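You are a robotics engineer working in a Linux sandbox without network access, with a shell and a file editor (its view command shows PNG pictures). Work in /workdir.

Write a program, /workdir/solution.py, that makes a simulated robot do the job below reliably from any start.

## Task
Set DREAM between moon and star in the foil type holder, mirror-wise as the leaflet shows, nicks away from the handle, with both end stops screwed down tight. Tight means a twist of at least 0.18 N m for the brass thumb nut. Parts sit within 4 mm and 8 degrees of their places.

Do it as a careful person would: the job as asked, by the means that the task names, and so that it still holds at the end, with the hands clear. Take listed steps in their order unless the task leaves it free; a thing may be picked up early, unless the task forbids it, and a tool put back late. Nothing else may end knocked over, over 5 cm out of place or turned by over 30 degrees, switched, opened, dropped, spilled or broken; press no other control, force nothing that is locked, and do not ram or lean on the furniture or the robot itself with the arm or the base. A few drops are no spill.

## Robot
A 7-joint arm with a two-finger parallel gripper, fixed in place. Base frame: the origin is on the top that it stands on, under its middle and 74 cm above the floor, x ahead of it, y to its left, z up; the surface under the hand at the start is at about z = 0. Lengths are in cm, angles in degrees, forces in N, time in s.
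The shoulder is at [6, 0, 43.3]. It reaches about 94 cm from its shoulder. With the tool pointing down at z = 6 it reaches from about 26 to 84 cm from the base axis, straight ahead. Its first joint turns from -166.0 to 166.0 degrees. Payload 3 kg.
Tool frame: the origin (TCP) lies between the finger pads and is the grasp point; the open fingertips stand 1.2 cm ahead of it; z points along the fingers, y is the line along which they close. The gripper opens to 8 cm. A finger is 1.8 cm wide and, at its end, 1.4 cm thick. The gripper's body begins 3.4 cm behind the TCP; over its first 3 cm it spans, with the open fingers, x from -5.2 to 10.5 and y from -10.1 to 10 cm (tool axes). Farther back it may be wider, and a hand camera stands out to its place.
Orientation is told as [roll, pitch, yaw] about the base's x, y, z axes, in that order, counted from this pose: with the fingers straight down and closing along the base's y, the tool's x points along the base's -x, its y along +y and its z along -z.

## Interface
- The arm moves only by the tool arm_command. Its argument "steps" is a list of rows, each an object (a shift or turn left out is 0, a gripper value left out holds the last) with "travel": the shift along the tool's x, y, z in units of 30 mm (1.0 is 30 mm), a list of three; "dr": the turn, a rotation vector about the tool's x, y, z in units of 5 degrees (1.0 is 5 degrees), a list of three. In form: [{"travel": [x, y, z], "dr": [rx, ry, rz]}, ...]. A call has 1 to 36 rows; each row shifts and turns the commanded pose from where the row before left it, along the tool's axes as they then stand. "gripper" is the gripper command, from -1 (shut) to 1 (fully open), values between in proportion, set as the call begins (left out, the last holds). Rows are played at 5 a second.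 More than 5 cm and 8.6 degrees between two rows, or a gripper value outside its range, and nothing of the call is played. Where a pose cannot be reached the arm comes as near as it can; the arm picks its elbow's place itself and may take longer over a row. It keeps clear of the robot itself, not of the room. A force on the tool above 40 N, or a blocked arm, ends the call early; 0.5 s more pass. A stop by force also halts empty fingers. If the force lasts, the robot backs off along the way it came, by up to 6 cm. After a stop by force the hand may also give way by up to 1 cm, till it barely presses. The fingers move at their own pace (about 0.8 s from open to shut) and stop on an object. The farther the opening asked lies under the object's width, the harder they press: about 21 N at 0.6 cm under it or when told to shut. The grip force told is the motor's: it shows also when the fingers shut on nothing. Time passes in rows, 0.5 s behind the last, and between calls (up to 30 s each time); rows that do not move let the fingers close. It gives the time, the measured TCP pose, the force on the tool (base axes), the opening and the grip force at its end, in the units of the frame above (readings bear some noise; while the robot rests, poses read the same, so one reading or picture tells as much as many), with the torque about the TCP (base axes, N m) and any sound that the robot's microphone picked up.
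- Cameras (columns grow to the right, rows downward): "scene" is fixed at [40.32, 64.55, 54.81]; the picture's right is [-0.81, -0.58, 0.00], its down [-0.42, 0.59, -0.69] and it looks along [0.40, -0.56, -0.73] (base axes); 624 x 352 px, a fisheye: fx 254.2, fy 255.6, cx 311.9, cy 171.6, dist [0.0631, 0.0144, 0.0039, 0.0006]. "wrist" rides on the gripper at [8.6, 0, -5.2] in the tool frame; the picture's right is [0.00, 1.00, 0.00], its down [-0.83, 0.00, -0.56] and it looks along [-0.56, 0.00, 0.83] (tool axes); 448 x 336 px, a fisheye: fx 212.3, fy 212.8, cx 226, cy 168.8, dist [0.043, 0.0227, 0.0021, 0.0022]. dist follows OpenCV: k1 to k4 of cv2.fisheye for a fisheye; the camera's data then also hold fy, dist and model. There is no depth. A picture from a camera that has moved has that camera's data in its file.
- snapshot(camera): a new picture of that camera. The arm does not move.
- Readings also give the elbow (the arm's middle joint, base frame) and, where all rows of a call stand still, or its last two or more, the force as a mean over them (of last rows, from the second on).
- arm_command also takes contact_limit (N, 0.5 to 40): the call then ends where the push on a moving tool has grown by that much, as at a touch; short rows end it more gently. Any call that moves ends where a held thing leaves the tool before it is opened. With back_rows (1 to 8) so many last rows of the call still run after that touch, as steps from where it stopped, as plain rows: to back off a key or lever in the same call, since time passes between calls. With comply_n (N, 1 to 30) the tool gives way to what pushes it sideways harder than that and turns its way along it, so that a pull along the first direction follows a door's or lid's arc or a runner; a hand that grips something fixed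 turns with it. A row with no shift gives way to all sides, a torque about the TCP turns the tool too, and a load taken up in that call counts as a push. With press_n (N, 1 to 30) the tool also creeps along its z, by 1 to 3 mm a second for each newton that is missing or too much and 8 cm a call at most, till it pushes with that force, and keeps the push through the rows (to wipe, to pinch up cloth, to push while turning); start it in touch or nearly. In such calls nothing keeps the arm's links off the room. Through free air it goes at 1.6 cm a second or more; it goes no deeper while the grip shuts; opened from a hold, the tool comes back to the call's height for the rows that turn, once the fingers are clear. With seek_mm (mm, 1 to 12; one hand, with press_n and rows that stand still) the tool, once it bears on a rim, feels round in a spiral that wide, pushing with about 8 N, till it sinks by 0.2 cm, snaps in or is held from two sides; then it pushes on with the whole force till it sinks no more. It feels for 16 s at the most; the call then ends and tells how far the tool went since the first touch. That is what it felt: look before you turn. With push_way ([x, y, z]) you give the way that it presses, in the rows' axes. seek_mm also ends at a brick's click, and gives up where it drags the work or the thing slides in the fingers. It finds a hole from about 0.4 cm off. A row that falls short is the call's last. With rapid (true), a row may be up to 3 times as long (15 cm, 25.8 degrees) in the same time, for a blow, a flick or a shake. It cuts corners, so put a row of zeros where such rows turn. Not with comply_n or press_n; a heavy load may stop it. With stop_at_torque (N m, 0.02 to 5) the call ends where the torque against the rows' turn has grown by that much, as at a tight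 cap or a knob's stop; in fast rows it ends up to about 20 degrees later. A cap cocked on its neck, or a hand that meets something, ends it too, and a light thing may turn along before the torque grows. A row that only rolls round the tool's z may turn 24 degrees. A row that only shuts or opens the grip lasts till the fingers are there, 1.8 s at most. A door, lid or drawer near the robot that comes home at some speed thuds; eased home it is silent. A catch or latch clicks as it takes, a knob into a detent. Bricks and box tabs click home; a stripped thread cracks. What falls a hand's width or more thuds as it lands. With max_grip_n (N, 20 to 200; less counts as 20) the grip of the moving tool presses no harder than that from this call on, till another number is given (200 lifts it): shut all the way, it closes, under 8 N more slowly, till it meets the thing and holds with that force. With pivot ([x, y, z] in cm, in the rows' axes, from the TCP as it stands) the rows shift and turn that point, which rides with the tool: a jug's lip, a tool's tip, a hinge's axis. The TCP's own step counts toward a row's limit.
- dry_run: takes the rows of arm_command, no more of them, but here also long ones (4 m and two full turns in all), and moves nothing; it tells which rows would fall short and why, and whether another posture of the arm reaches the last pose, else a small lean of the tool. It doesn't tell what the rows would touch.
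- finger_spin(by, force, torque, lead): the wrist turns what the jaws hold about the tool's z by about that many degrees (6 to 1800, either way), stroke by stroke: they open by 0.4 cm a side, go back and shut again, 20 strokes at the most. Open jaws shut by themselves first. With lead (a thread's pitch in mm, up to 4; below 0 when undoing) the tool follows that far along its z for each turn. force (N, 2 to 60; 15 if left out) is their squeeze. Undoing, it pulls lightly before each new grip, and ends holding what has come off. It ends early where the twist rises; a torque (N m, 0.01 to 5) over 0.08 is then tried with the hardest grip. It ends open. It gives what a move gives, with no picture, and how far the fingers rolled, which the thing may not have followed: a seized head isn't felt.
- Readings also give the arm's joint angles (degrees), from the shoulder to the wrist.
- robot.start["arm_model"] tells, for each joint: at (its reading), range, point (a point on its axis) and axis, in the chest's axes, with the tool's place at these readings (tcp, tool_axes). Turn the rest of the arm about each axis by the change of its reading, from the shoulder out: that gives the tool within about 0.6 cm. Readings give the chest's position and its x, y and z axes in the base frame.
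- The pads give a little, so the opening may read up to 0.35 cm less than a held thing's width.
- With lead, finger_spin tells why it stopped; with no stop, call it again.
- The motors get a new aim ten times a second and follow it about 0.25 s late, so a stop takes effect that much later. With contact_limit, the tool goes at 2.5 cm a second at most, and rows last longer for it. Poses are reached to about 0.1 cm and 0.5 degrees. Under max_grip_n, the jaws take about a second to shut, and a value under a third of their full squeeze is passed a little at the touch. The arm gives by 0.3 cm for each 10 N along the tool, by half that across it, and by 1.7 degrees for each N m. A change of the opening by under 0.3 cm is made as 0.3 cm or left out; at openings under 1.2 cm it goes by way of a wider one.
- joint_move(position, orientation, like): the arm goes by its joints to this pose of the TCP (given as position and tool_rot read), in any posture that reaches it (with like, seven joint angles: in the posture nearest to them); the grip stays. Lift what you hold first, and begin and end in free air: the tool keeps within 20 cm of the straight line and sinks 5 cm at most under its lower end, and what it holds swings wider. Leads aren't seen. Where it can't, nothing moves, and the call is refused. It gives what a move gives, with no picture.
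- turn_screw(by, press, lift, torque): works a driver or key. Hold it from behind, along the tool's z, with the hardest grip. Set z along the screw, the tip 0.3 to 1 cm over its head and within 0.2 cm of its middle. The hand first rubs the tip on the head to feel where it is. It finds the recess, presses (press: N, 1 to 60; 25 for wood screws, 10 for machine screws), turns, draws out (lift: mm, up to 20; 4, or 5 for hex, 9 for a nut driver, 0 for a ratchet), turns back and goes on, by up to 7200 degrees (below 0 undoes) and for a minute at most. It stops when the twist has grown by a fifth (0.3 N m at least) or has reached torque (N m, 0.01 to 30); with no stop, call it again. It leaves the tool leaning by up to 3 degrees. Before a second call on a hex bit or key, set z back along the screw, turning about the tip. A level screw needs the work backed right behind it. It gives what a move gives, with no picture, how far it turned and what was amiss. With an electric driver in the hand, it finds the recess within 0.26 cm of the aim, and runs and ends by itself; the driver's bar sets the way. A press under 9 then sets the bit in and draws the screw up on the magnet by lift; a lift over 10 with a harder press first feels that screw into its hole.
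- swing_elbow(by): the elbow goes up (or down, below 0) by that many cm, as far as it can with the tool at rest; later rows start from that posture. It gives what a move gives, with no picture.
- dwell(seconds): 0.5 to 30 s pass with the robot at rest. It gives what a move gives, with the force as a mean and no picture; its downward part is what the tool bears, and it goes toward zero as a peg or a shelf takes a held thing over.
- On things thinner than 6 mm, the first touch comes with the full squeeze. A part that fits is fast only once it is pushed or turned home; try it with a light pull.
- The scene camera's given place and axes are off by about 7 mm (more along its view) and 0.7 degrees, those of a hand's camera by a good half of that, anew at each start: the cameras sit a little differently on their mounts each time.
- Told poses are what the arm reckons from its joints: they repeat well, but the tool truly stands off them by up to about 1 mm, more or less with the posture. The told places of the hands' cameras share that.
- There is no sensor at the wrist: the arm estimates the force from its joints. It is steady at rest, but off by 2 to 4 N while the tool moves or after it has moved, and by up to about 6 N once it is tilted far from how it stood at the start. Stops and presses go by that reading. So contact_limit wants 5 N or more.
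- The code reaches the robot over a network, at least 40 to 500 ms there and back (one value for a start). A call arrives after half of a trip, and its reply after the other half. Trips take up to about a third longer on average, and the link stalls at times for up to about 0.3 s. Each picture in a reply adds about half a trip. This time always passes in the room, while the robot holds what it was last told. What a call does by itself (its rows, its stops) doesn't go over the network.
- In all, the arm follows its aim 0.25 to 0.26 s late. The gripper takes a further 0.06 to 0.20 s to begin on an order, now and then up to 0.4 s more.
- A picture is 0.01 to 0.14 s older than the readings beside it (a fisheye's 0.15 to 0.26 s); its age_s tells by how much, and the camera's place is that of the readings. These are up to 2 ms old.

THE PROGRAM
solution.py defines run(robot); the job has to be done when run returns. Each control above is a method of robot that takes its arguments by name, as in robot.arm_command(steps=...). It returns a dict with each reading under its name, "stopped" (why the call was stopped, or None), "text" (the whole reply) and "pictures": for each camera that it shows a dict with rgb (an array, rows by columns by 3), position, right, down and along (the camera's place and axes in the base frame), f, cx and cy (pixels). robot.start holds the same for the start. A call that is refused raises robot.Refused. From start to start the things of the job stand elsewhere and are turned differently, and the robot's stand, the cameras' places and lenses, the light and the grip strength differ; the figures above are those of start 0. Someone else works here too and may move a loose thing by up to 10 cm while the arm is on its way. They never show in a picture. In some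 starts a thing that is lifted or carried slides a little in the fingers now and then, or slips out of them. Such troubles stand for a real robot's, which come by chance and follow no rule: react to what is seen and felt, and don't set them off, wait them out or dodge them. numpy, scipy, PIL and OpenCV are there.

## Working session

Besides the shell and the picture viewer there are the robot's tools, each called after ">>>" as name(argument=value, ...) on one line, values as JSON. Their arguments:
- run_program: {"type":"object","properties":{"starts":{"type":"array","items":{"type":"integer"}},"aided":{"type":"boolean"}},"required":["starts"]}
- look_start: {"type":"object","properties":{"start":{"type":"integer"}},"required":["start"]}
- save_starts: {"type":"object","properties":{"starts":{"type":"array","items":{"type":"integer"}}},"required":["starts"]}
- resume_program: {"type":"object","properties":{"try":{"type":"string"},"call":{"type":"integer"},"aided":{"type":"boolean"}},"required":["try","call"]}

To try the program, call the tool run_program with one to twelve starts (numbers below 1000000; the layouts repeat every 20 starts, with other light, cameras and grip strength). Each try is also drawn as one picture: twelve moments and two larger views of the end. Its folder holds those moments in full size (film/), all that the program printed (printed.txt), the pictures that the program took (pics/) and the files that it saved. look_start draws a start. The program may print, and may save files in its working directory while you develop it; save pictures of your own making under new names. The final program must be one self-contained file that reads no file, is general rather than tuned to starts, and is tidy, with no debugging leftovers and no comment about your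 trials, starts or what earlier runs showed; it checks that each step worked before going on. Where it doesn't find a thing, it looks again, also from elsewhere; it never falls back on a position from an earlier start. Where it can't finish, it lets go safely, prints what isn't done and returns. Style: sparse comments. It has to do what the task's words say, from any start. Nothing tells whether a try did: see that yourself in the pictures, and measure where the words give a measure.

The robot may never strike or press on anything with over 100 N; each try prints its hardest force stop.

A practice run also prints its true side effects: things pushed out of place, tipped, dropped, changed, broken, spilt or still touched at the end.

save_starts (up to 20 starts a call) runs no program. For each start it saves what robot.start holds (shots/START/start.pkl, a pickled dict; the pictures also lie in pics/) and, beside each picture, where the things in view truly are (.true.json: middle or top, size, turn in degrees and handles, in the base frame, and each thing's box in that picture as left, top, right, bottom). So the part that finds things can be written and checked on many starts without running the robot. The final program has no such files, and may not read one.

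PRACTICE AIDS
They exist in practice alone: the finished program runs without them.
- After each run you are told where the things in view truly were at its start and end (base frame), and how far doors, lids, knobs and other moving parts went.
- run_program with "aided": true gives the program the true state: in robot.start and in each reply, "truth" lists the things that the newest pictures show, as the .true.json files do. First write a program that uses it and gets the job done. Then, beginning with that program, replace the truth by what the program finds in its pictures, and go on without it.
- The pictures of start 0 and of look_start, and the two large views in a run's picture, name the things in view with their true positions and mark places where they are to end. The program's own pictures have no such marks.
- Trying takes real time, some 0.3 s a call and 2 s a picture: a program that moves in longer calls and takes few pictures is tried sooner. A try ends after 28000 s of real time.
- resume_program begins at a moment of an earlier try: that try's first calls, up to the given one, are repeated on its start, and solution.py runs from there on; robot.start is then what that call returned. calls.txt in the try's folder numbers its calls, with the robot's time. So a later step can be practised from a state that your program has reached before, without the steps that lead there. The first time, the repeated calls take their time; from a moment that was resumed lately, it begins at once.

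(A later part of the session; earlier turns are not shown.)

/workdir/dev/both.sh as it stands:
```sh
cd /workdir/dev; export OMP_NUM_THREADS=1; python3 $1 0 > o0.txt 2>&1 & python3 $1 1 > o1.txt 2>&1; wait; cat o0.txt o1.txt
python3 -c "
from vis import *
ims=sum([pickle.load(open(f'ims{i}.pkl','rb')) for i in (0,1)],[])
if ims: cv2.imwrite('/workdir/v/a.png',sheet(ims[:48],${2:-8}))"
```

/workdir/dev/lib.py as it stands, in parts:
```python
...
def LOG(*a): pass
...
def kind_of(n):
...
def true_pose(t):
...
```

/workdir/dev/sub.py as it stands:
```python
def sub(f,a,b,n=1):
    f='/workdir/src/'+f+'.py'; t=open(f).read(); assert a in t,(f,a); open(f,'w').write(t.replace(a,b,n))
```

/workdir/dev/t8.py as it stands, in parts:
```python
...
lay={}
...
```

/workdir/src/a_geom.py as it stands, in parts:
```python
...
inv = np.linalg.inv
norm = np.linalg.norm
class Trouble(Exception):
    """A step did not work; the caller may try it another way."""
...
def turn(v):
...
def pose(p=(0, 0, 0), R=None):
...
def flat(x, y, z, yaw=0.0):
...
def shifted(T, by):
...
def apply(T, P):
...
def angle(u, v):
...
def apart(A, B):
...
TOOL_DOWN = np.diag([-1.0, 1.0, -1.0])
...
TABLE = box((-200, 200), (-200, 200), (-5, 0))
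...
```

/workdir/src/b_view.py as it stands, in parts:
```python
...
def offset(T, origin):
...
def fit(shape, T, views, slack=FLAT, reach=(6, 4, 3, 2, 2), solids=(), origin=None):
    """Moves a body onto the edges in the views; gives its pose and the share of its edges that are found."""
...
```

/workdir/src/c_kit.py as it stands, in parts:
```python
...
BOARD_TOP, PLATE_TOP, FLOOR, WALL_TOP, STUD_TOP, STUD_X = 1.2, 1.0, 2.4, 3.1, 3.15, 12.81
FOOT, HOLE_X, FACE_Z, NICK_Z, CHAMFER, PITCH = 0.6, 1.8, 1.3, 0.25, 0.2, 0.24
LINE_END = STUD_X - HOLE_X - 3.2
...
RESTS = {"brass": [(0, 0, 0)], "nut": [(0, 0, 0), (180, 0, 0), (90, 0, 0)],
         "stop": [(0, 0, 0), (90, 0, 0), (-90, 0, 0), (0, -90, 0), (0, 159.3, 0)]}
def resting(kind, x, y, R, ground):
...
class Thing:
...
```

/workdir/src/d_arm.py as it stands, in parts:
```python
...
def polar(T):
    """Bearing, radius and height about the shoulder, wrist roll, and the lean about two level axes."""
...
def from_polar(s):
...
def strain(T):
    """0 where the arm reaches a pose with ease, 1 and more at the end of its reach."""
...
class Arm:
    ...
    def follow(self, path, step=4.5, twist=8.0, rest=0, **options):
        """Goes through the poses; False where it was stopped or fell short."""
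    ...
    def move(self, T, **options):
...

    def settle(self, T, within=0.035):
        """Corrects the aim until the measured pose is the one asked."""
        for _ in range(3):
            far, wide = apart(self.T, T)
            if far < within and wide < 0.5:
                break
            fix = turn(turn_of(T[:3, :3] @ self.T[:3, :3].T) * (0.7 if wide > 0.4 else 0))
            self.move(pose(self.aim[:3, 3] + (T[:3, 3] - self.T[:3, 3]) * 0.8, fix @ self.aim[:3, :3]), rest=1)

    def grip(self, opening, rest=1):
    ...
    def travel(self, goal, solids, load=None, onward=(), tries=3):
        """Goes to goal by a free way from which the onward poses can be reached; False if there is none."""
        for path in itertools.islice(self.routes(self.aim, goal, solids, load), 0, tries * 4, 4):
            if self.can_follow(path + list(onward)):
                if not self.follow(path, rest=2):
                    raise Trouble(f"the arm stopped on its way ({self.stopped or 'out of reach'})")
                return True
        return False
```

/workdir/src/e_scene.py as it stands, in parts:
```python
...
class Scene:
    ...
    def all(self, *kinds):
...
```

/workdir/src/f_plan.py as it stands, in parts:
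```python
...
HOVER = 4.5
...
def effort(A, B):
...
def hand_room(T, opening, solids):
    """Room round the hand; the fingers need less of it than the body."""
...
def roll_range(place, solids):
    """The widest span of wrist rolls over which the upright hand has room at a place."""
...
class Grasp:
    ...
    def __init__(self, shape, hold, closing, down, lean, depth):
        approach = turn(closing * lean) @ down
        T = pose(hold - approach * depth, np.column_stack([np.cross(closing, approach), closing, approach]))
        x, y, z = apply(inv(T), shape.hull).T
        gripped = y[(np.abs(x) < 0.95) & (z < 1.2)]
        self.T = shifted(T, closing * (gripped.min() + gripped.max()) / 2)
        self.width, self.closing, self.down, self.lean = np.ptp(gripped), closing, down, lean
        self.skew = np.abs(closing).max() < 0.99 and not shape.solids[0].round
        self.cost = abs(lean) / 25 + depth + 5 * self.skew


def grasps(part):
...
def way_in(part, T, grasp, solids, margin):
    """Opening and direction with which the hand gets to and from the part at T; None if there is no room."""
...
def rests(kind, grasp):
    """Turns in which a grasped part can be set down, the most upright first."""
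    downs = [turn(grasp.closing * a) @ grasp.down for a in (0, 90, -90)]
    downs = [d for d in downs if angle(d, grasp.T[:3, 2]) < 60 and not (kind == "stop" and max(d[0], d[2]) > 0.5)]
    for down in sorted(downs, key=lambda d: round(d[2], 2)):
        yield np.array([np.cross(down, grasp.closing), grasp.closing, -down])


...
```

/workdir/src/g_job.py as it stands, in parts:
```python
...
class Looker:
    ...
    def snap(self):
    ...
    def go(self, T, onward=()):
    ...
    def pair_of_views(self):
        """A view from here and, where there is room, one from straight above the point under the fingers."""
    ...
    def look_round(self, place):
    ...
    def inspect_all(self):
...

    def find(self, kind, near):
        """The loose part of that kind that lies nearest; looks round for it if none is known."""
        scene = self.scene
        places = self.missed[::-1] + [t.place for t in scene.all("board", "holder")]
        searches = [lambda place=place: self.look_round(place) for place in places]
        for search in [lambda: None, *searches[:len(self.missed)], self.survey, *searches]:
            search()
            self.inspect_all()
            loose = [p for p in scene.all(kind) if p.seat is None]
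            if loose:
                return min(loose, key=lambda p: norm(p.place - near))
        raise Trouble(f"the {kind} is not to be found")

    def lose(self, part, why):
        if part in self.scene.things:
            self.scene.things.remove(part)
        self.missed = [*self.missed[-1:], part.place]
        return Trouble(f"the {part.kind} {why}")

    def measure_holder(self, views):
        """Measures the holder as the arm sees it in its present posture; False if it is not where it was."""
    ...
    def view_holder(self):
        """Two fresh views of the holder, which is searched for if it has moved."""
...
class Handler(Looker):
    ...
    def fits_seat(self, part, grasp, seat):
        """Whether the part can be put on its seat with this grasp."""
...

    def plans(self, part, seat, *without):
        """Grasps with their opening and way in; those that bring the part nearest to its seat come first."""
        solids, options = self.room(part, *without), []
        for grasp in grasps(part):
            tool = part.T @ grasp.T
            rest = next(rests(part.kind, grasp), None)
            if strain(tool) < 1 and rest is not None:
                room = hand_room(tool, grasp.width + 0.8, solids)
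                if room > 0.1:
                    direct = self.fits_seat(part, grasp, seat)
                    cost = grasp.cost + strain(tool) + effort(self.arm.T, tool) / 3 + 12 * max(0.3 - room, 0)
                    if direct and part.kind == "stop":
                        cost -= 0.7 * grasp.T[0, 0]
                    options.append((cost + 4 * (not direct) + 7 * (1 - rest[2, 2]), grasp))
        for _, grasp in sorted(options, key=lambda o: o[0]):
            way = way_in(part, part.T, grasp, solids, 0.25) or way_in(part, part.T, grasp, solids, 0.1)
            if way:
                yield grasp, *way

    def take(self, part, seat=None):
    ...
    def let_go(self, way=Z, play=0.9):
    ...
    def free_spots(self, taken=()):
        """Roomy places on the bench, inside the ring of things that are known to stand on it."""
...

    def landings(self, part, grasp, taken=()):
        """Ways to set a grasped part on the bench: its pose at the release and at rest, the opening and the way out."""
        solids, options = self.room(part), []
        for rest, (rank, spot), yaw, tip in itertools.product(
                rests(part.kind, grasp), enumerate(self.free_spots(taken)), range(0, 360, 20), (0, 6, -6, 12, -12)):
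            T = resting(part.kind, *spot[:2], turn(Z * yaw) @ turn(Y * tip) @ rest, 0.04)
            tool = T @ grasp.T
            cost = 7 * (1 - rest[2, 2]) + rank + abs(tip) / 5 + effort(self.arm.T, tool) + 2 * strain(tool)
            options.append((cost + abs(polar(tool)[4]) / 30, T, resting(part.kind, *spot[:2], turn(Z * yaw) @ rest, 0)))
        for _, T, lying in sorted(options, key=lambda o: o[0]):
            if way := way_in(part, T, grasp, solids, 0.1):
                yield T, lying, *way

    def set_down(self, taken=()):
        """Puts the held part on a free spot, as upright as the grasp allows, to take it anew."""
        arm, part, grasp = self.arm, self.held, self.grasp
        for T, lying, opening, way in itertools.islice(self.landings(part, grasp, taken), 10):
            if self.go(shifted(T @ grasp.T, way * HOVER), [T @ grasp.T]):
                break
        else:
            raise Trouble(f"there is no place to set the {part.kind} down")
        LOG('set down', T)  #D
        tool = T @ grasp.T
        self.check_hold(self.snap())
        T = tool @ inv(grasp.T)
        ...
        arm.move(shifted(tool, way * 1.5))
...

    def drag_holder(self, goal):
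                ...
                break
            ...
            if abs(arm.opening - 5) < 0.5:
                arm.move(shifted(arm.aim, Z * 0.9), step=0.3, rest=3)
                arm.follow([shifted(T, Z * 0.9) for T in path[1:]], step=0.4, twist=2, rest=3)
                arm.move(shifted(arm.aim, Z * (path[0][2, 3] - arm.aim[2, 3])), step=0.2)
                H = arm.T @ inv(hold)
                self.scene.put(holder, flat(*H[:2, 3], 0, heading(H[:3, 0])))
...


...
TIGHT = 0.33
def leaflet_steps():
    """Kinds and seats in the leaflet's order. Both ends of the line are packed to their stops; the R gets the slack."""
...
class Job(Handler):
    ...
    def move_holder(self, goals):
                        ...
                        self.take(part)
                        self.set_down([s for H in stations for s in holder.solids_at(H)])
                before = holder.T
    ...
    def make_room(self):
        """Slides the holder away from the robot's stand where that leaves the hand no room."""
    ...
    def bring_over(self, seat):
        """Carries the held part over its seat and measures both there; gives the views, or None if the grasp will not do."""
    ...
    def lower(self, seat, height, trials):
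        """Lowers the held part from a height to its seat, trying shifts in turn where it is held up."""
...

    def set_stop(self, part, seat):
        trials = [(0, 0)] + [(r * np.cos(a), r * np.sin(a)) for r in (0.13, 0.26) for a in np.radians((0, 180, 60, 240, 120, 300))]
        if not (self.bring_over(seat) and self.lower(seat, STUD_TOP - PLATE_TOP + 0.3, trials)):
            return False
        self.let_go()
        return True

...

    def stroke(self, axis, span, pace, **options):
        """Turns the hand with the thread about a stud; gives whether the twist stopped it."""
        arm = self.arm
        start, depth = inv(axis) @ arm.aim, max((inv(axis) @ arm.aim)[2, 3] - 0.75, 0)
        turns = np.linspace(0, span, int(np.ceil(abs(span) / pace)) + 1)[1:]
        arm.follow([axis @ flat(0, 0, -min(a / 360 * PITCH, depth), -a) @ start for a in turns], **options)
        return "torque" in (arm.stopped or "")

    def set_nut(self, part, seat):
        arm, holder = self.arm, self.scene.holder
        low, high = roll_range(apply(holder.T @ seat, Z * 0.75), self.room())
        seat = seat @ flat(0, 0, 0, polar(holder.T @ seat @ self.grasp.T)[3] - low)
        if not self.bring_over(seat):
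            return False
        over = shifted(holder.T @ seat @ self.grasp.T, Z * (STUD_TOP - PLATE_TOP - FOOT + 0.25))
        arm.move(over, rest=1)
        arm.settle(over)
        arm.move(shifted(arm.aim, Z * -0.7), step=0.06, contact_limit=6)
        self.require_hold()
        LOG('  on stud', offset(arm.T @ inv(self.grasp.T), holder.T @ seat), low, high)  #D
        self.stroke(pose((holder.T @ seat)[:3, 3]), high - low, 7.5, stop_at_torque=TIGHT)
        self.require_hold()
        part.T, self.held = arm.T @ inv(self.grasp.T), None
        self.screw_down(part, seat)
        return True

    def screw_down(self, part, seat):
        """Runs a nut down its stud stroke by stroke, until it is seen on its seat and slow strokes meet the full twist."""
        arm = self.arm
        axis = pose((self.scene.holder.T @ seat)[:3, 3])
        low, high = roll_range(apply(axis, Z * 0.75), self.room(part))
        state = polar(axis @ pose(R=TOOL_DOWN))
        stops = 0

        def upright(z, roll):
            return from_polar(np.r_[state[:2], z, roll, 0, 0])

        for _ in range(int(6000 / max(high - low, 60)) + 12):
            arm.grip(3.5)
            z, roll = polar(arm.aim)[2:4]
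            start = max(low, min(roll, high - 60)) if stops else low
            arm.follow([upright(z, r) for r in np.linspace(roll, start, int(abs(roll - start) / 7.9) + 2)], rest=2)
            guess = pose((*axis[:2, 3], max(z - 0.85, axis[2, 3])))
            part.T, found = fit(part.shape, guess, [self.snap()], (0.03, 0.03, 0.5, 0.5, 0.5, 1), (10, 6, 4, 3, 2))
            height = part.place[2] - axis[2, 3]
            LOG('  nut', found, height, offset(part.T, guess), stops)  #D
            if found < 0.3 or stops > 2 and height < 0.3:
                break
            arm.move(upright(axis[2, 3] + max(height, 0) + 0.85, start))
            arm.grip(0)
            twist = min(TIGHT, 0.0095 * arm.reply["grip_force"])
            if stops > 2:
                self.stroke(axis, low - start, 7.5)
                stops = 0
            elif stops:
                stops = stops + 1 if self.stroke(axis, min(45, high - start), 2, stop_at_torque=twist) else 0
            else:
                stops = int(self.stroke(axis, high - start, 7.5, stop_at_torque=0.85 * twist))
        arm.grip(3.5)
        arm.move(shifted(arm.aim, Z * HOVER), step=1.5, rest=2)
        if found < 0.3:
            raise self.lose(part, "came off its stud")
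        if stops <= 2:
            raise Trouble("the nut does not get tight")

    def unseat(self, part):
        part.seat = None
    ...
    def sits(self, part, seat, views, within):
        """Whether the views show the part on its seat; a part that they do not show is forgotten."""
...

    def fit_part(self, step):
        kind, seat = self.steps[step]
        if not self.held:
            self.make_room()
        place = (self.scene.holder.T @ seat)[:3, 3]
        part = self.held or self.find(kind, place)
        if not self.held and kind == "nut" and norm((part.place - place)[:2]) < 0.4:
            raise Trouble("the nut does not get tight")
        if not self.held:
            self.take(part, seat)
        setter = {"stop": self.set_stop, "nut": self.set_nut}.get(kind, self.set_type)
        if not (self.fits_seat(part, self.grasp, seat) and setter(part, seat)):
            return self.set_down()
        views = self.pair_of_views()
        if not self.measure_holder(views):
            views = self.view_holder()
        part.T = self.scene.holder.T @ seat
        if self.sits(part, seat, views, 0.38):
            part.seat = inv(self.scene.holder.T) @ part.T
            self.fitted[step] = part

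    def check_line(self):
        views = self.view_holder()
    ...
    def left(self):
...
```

View /workdir/v/a.png

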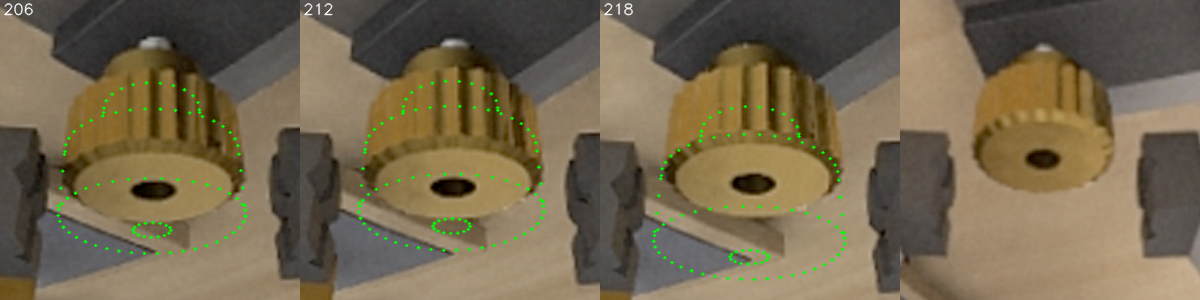

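```bash
cd /workdir
f() { dev/lg $1 $2 $3 xxx | grep ' mv ' | sed -E 's/\|[0-9]+ +mv//; s/\[-?[0-9.]+, -?[0-9.]+, -?[0-9.]+\] //' | cut -c1-125; }; f 014_start100 81 101; echo; f 014_start107 216 225; dev/lg 014_start100 | sed -n '/SITS nut/,$p' | head -22 | cut -c1-140
```

```text
81 1 [35.45,26.24,2.71] [0.02,0.0,-0.01] F [-0.91,-0.51,-0.43] w 6.21 {'gripper': 0.55}
82 4 [35.45,26.24,8.21] [-0.11,-0.09,0.39] F [0.3,0.5,-0.2] w 6.21
84 5 [35.42,26.22,13.28] [-0.13,-0.06,0.45] F [1.12,0.33,-0.46] w 6.21
87 7 [40.85,26.22,10.48] [-0.15,-0.07,0.47] F [2.3,1.03,-0.09] w 6.21
90 9 [35.39,26.22,7.21] [-0.08,-0.03,0.38] F [-0.25,0.27,1.34] w 6.21
91 1 [35.39,26.22,7.21] [-0.08,-0.03,0.37] F [-0.36,0.14,1.21] w 6.21 {'gripper': 0.55}
93 1 [35.45,26.24,7.24] [-0.14,-0.04,0.45] F [0.1,0.1,1.0] w 6.21
94 1 [35.45,26.24,2.74] [-0.09,-0.02,0.37] F [0.2,0.7,-0.4] w 6.21 {'contact_limit': 9}
95 1 [35.45,26.24,2.74] [-0.09,-0.01,0.38] F [0.31,0.8,0.22] w 4.81 {'gripper': -1.0}
96 6 [35.45,26.24,3.64] [-0.12,-0.06,-0.19] F [-0.57,1.04,-19.49] w 4.81
97 17 [38.38,29.23,3.61] [-0.06,-0.1,0.43] F [-0.52,-0.52,-20.19] w 4.78
98 5 [38.38,29.23,2.71] [0.01,-0.1,0.58] F [1.7,-0.2,-14.7] w 4.81
99 1 [38.38,29.23,2.71] [0.01,-0.08,0.63] F [-0.21,1.17,-4.88] w 6.18 {'gripper': 0.55} ASTRAY
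100 4 [38.39,29.15,8.84] [-0.09,0.07,-0.28] F [-0.1,0.8,0.0] w 6.18

216 1 [30.28,26.04,4.38] [-0.0,0.01,0.67] F [1.29,-1.24,-1.06] w 3.47 {'gripper': -0.125} ASTRAY
217 36 [30.28,26.04,5.05] [-0.02,-0.06,-0.04] F [1.26,-0.45,-2.53] w 3.47
219 1 [30.28,26.04,5.03] [-0.02,-0.06,-0.01] F [1.5,-0.5,-2.3] w 3.47
220 1 [30.28,26.04,5.03] [-0.03,-0.04,-0.01] F [1.13,0.2,-1.81] w 2.41 {'gripper': -1.0}
221 35 [30.28,26.04,4.85] [0.03,-0.01,0.09] F [0.3,-1.5,-0.1] w 2.41 {'stop_at_torque': 0.2805}
222 1 [30.28,26.04,4.85] [0.02,-0.02,0.09] F [0.67,-1.94,-0.35] w 3.50 {'gripper': -0.125}
223 36 [30.28,26.04,4.85] [0.01,-0.01,0.1] F [1.99,-0.11,-1.65] w 3.50
225 1 [30.28,26.04,4.85] [0.01,-0.01,0.1] F [1.98,0.28,-1.75] w 3.50 {'gripper': -0.125}
330|47 SITS nut [0.04,-0.01,-0.03,-0.04,0.01,-6.71] 525.90
332|47 take nut <[77.38,27.43,1.28] yaw 82.2 up [0.99,-0.14,0.0]> close [1.0,0.0,-0.0] lean -10 [-0.0,0.44,0.32] 3.96
334|47   confirm nut 1.63 [0.2,-0.08,-0.04,-0.0,0.0,-0.62]
336|47   grip 2.46 39.10
337|47   hold 0.55 [-0.05,0.0,0.04,0.07,2.27,0.19]
340|47 set down <[42.14,13.16,1.32] yaw -90.0 up [-1.0,0.0,0.0]>
341|48   hold 0.58 [0.11,-0.0,-0.08,0.09,-2.82,0.37]
346|48   confirm nut 1.63 [-0.28,0.03,-0.0,0.0,-0.0,-0.1]
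348|48 take nut <[42.12,13.27,1.28] yaw -90.1 up [-1.0,0.0,-0.0]> close [1.0,0.0,-0.0] lean 0 [-0.0,0.45,0.4] 3.96
350|48   confirm nut 1.67 [0.02,-0.0,-0.03,0.0,0.01,0.24]
352|48   grip 2.46 39.40
353|48   hold 0.66 [0.14,-0.01,-0.05,0.08,2.16,0.32]
356|49 set down <[42.14,13.16,1.32] yaw -90.0 up [-1.0,0.0,0.0]>
357|49   hold 0.63 [-0.03,-0.0,0.09,-0.0,0.26,-0.02]
362|49   confirm nut 1.67 [-0.02,0.15,-0.0,0.0,-0.0,-0.32]
364|49 take nut <[42.18,13.43,1.28] yaw -90.3 up [-1.0,0.01,-0.0]> close [1.0,0.0,-0.0] lean 0 [-0.0,0.45,0.4] 3.96
366|49   confirm nut 1.71 [-0.03,-0.0,-0.01,0.0,0.0,0.35]
368|49   grip 2.46 39.60
369|50   hold 0.65 [0.17,-0.01,-0.04,0.07,2.56,0.28]
372|50 set down <[42.14,13.16,1.32] yaw -90.0 up [-1.0,0.0,0.0]>
373|50   hold 0.64 [-0.02,-0.01,0.03,0.0,-0.05,0.04]
378|50   confirm nut 0.91 [0.02,-0.08,-0.0,0.0,0.0,-0.66]
```

```bash
cd /workdir/dev; python3 - <<'E'
from sub import sub
import re
sub('c_kit','0.2, 0.24','0.2, 0.128')
sub('c_kit','FOOT, HOLE_X, FACE_Z, NICK_Z, CHAMFER, PITCH = 0.6, 1.8, 1.3, 0.25, 0.2, 0.128','FOOT, HOLE_X, FACE_Z, NICK_Z, CHAMFER, THREAD, PITCH = 0.6, 1.8, 1.3, 0.25, 0.2, 0.8, 0.128')
sub('d_arm','''    def settle(self, T, within=0.035):''','''    def drop_offset(self):
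        """In free air: forgets an offset between aim and tool that a load or a stop has left."""
        if (np.array(apart(self.aim, self.T)) > (0.14, 0.7)).any():
            self.aim = self.T

    def settle(self, T, within=0.035):''')
sub('d_arm','''or 'out of reach'})")
''','''or 'out of reach'})")
                self.drop_offset()
''')
sub('f_plan','''    """Turns in which a grasped part can be set down, the most upright first."""
    downs = [turn(grasp.closing * a) @ grasp.down for a in (0, 90, -90)]
    downs = [d for d in downs if angle(d, grasp.T[:3, 2]) < 60 and not (kind == "stop" and max(d[0], d[2]) > 0.5)]
    for down in sorted(downs, key=lambda d: round(d[2], 2)):
        yield np.array([np.cross(down, grasp.closing), grasp.closing, -down])
''','''    """Turns in which a grasped part can be set down, the most upright first, each with the tilt that the hand needs."""
    downs = [turn(grasp.closing * a) @ grasp.down for a in ((0,) if grasp.skew else (0, 90, -90))]
    downs = [d for d in downs if angle(d, grasp.T[:3, 2]) < 66 and not (kind == "stop" and max(d[0], d[2]) > 0.5)]
    for down in sorted(downs, key=lambda d: round(d[2], 2)):
        rest = np.array([np.cross(down, grasp.closing), grasp.closing, -down])
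        for tip in (0, 4, -4, 8, -8, 12, -12, 16, -16):
            T = resting(kind, 0, 0, turn(Y * tip) @ rest, 0.04)
            if hand_room(T @ grasp.T, grasp.width, [TABLE]) > 0.15:
                yield rest, T
                break
''')
t=open('/workdir/src/g_job.py').read()
def body(name,new):
    global t
    m=re.search(r'    def %s\(.*?(?=\n    def |\n    # ----|\n\n\n)'%name,t,re.S); assert m,name
    t=t[:m.start()]+new.rstrip('\n')+('\n' if t[m.end():m.end()+3]!='\n\n\n' else '')+t[m.end():]
body('plans','''    def plans(self, part, seat, *without):
        """Grasps with their opening and way in; those that bring the part nearest to its seat come first."""
        solids, options = self.room(part, *without), []
        for grasp in grasps(part):
            tool = part.T @ grasp.T
            room = hand_room(tool, grasp.width + 0.8, solids) if strain(tool) < 1 else 0
            for rest, release in itertools.islice(rests(part.kind, grasp), int(room > 0.1)):
                direct = self.fits_seat(part, grasp, seat)
                cost = grasp.cost + strain(tool) + effort(self.arm.T, tool) / 3 + 12 * max(0.3 - room, 0)
                if direct and part.kind == "stop":
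                    cost -= 0.7 * grasp.T[0, 0]
                grasp.gains = direct or rest[2, 2] > part.T[2, 2] + 0.5
                options.append((cost + 4 * (not direct) + 9 * (1 - rest[2, 2]) + apart(pose(R=rest), release)[1] / 8, grasp))
        for _, grasp in sorted(options, key=lambda o: o[0]):
            way = way_in(part, part.T, grasp, solids, 0.25) or way_in(part, part.T, grasp, solids, 0.1)
            if way:
                yield grasp, *way
''')
body('landings','''    def landings(self, part, grasp, seat, taken):
        """Ways to set a grasped part on the bench: its pose at the release and at rest, the opening and the way out."""
        solids, options, idle = self.room(part), [], []
        for (rest, release), (rank, spot), yaw in itertools.product(
                rests(part.kind, grasp), enumerate(self.free_spots(taken)), range(0, 360, 20)):
            T = flat(*spot, yaw) @ release
            tool = T @ grasp.T
            cost = 9 * (1 - rest[2, 2]) + rank + effort(self.arm.T, tool) + 2 * strain(tool) + abs(polar(tool)[4]) / 40
            options.append((cost, T, resting(part.kind, *spot[:2], turn(Z * yaw) @ rest, 0)))
        for _, T, lying in sorted(options, key=lambda o: o[0]):
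            if way := way_in(part, T, grasp, solids, 0.1):
                onward = itertools.islice(self.plans(Thing(part.kind, lying), seat, part), 1)
                if seat is None or len(idle) > 15 or any(plan[0].gains for plan in onward):
                    yield T, lying, *way
                else:
                    idle.append((T, lying, *way))
        yield from idle
''')
body('stroke','''    def stroke(self, axis, span, pace, **options):
        """Turns the hand with the thread about a stud; gives whether the twist stopped it."""
        start = inv(axis) @ self.arm.aim
        turns = np.linspace(0, span, int(np.ceil(abs(span) / pace)) + 1)[1:]
        self.arm.follow([axis @ flat(0, 0, -a / 360 * PITCH, -a) @ start for a in turns], **options)
        return "torque" in (self.arm.stopped or "")
''')
body('set_stop','''    def set_stop(self, part, seat):
        if not (self.bring_over(seat) and self.lower(seat, STUD_TOP - PLATE_TOP + 0.3, ROUND_STUD)):
            return False
        self.let_go()
        return True
''')
body('set_nut','''    def set_nut(self, part, seat):
        arm, holder = self.arm, self.scene.holder
        low, high = roll_range(apply(holder.T @ seat, Z * 0.75), self.room())
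        seat = seat @ flat(0, 0, 0, polar(holder.T @ seat @ self.grasp.T)[3] - (3 * low + high) / 4)
        if not (self.bring_over(seat) and self.lower(shifted(seat, Z * (THREAD - 0.1)), 1.1, ROUND_STUD)):
            return False
        self.stroke(pose((arm.aim @ inv(self.grasp.T))[:3, 3]), 0.7 * (high - low), 7.5, stop_at_torque=TIGHT)
        part.T, self.held = arm.T @ inv(self.grasp.T), None
        self.screw_down(part, seat)
        return True

    def nut_height(self, part, axis):
        """How far above its seat the nut is seen on the stud; None if it is not there."""
        view = self.snap()
        part.T, found = max((fit(part.shape, shifted(axis, Z * z), [view], (0.04, 0.04, 0.3, 0.5, 0.5, 1), (4, 3, 2))
                             for z in np.arange(0, 1.7, 0.2)), key=lambda result: result[1])
        LOG('  nut', found, offset(part.T, axis))  #D
        return part.place[2] - axis[2, 3] if found > 0.4 else None
''')
body('screw_down','''    def screw_down(self, part, seat):
        """Runs a nut down its stud stroke by stroke, until it is seen on its seat and slow strokes meet the full twist."""
        arm = self.arm
        axis = pose((self.scene.holder.T @ seat)[:3, 3])
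        low, high = roll_range(apply(axis, Z * 0.75), self.room(part))
        state = polar(axis @ pose(R=TOOL_DOWN))
        stops, tight = 0, False

        def upright(z, roll):
            return from_polar(np.r_[state[:2], z, roll, 0, 0])

        for _ in range(int(2 * 360 * THREAD / PITCH / max(high - low, 60)) + 16):
            arm.grip(3.5)
            z, roll = polar(arm.aim)[2:4]
            start = max(low, min(roll, high - 60)) if stops else low
            arm.follow([upright(z, r) for r in np.linspace(roll, start, int(abs(roll - start) / 7.9) + 2)[1:]], rest=2)
            arm.drop_offset()
            height = self.nut_height(part, axis)
            tight = height is not None and height < 0.3 and stops > 2
            if tight or height is None:
                break
            arm.move(upright(axis[2, 3] + max(height, 0) + 0.8, start))
            arm.grip(0)
            twist = min(TIGHT, 0.0095 * arm.reply["grip_force"])
            if stops > 2:
                self.stroke(axis, low - start, 7.5)
                stops = 0
            elif stops:
                stops = stops + 1 if self.stroke(axis, min(45, high - start), 2, stop_at_torque=twist) else 0
            else:
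                stops = int(self.stroke(axis, high - start, 7.5, stop_at_torque=0.85 * twist))
        arm.grip(3.5)
        arm.move(shifted(arm.aim, Z * HOVER), step=1.5, rest=2)
        if not tight:
            raise self.lose(part, "is not tight on its stud")

    def go_on_screwing(self, part, seat):
        arm, holder = self.arm, self.scene.holder
        place = apply(holder.T @ seat, Z * 0.75)
        tool = from_polar(np.r_[polar(pose(place, TOOL_DOWN))[:2], part.place[2] + 0.8, np.mean(roll_range(place, self.room(part))), 0, 0])
        if not (self.go(shifted(tool, Z * HOVER), [tool]) and self.measure_holder(self.pair_of_views())):
            raise self.lose(part, "is out of the hand's reach")
        arm.grip(3.5)
        arm.move(tool, contact_limit=9)
        self.screw_down(part, seat)
''')
body('fit_part','''    def fit_part(self, step):
        kind, seat = self.steps[step]
        if not self.held:
            self.make_room()
        part = self.held or self.find(kind, (self.scene.holder.T @ seat)[:3, 3])
        above = offset(part.T, self.scene.holder.T @ seat)[:3]
        if not self.held and kind == "nut" and norm(above[:2]) < 0.5 and above[2] < THREAD + 0.3:
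            self.go_on_screwing(part, seat)
        else:
            if not self.held:
                self.take(part, seat)
            setter = {"stop": self.set_stop, "nut": self.set_nut}.get(kind, self.set_type)
            if not (self.fits_seat(part, self.grasp, seat) and setter(part, seat)):
                return self.set_down(seat)
        views = self.pair_of_views()
        if not self.measure_holder(views):
            views = self.view_holder()
        part.T = self.scene.holder.T @ seat
        if self.sits(part, seat, views, 0.38):
            part.seat = inv(self.scene.holder.T) @ part.T
            self.fitted[step] = part
''')
body('find','''    def find(self, kind, near):
        """The loose part of that kind that lies nearest; looks round first if one has gone missing or none is known."""
        scene = self.scene
        searches = [lambda place=place: self.look_round(place) for place in self.missed] or [lambda: None]
        searches += [self.survey] + [lambda t=t: self.look_round(t.place) for t in scene.all("holder", "board")]
        self.missed = []
        for search in searches:
            search()
            self.inspect_all()
            loose = [p for p in scene.all(kind) if p.seat is None]
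            if loose:
                return min(loose, key=lambda p: norm(p.place - near))
        raise Trouble(f"the {kind} is not to be found")
''')
open('/workdir/src/g_job.py','w').write(t)
sub('g_job','self.missed = [*self.missed[-1:], part.place]','self.missed = [part.place, *self.missed[:1]]')
sub('g_job','def set_down(self, taken=()):','def set_down(self, seat=None, taken=()):')
sub('g_job','self.landings(part, grasp, taken)','self.landings(part, grasp, seat, taken)')
sub('g_job','self.set_down([s for H','self.set_down(taken=[s for H')
sub('f_plan','''+ 5 * self.skew
''','''+ 5 * self.skew
        self.gains = False
''')
sub('g_job','''                arm.move(shifted(arm.aim, Z * 0.9), step=0.3, rest=3)
                arm.follow([shifted(T, Z * 0.9) for T in path[1:]], step=0.4, twist=2, rest=3)
                arm.move(shifted(arm.aim, Z * (path[0][2, 3] - arm.aim[2, 3])), step=0.2)
''','''                level = arm.T[2, 3]
                arm.follow([shifted(arm.aim, Z * 1.1)] * 4 + [shifted(T, Z * 1.1) for T in path[1:]], step=0.25, twist=1.5)
                arm.move(shifted(arm.aim, Z * (level - arm.T[2, 3] + 0.03 * min(arm.force[2], 0))), step=0.2)
''')
E
cat >> sub.py <<'E'
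import re
def body(f,name,new):
    f='/workdir/src/'+f+'.py'; t=open(f).read()
    m=re.search(r'    def %s\(.*?(?=\n    def |\n    @|\n    # ----|\n\n\n)'%name,t,re.S); assert m,name
    open(f,'w').write(t[:m.start()]+new.rstrip('\n')+('\n' if t[m.end():m.end()+3]!='\n\n\n' else '')+t[m.end():])
E
sed -n '1,10p' t8.py > t11.py; cat >> t11.py <<'E'
pickle.dump([],open(f'ims{sys.argv[1]}.pkl','wb'))
cases=[('nut',(90,0,0)),('nut',(180,0,0)),('star',(90,0,0)),('E',(0,90,0)),('M',(0,-90,0)),('E',(180,0,0))]+[('stop',r) for r in RESTS['stop'][1:]]
for kind,r in cases[int(sys.argv[1])::2]:
  for xy,yaw in (((42,13),-90),((52,44),20)):
    j=Job.__new__(Job); j.arm=A; j.scene=Scene(); j.held=None; t0=time.time(); j.fitted={}
    j.scene.things=[Thing(kind_of(t['name']),true_pose(t)) for t in lay[7] if t['tilt']<20 and kind_of(t['name'])!=kind]
    p=Thing(kind,resting(kind,*xy,turn(Z*yaw)@turn(r),0)); j.scene.things.append(p); seat=[s for k,s in leaflet_steps() if k==kind][0]; o=[]
    for i in range(5):
        pl=next(j.plans(p,seat),None)
        if not pl: o.append('NONE'); break
        g=pl[0]
        if j.fits_seat(p,g,seat): o.append('ok'); break
        l=next(j.landings(p,g,seat,()),None)
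        if not l: o.append('NOLAND'); break
        p.T=l[1]; o.append(f'lean{g.lean} tip{apart(l[0],l[1])[1]:.0f} up{p.T[2,2]:.0f};')
    print(kind,r,*o,'%.0fs'%(time.time()-t0),flush=True)
E
bash both.sh t11.py
```

```text
nut (90, 0, 0) lean0 tip0 up0; lean-27 tip16 up1; ok 3s
nut (90, 0, 0) lean-27 tip16 up1; ok 2s
star (90, 0, 0) lean0 tip0 up0; lean-27 tip12 up1; ok 6s
star (90, 0, 0) lean-34 tip8 up1; ok 2s
M (0, -90, 0) lean48 tip8 up1; ok 2s
M (0, -90, 0) lean-27 tip16 up1; ok 2s
stop (90, 0, 0) lean0 tip0 up0; lean-27 tip16 up1; ok 1s
stop (90, 0, 0) lean-27 tip16 up1; ok 1s
stop (0, -90, 0) lean48 tip8 up1; ok 1s
stop (0, -90, 0) lean-34 tip8 up1; ok 1s
nut (180, 0, 0) lean-27 tip12 up0; lean-27 tip16 up1; ok 3s
nut (180, 0, 0) lean-27 tip12 up0; lean-27 tip16 up1; ok 4s
E (0, 90, 0) lean-27 tip12 up1; ok 2s
E (0, 90, 0) lean0 tip0 up0; lean-27 tip12 up1; ok 4s
E (180, 0, 0) lean-34 tip4 up-0; lean-27 tip16 up1; ok 5s
E (180, 0, 0) lean-34 tip4 up-0; lean-27 tip16 up1; ok 7s
stop (-90, 0, 0) lean-27 tip16 up1; ok 1s
stop (-90, 0, 0) lean0 tip0 up0; lean-27 tip16 up1; ok 1s
stop (0, 159.3, 0) NONE 0s
stop (0, 159.3, 0) NONE 0s
```

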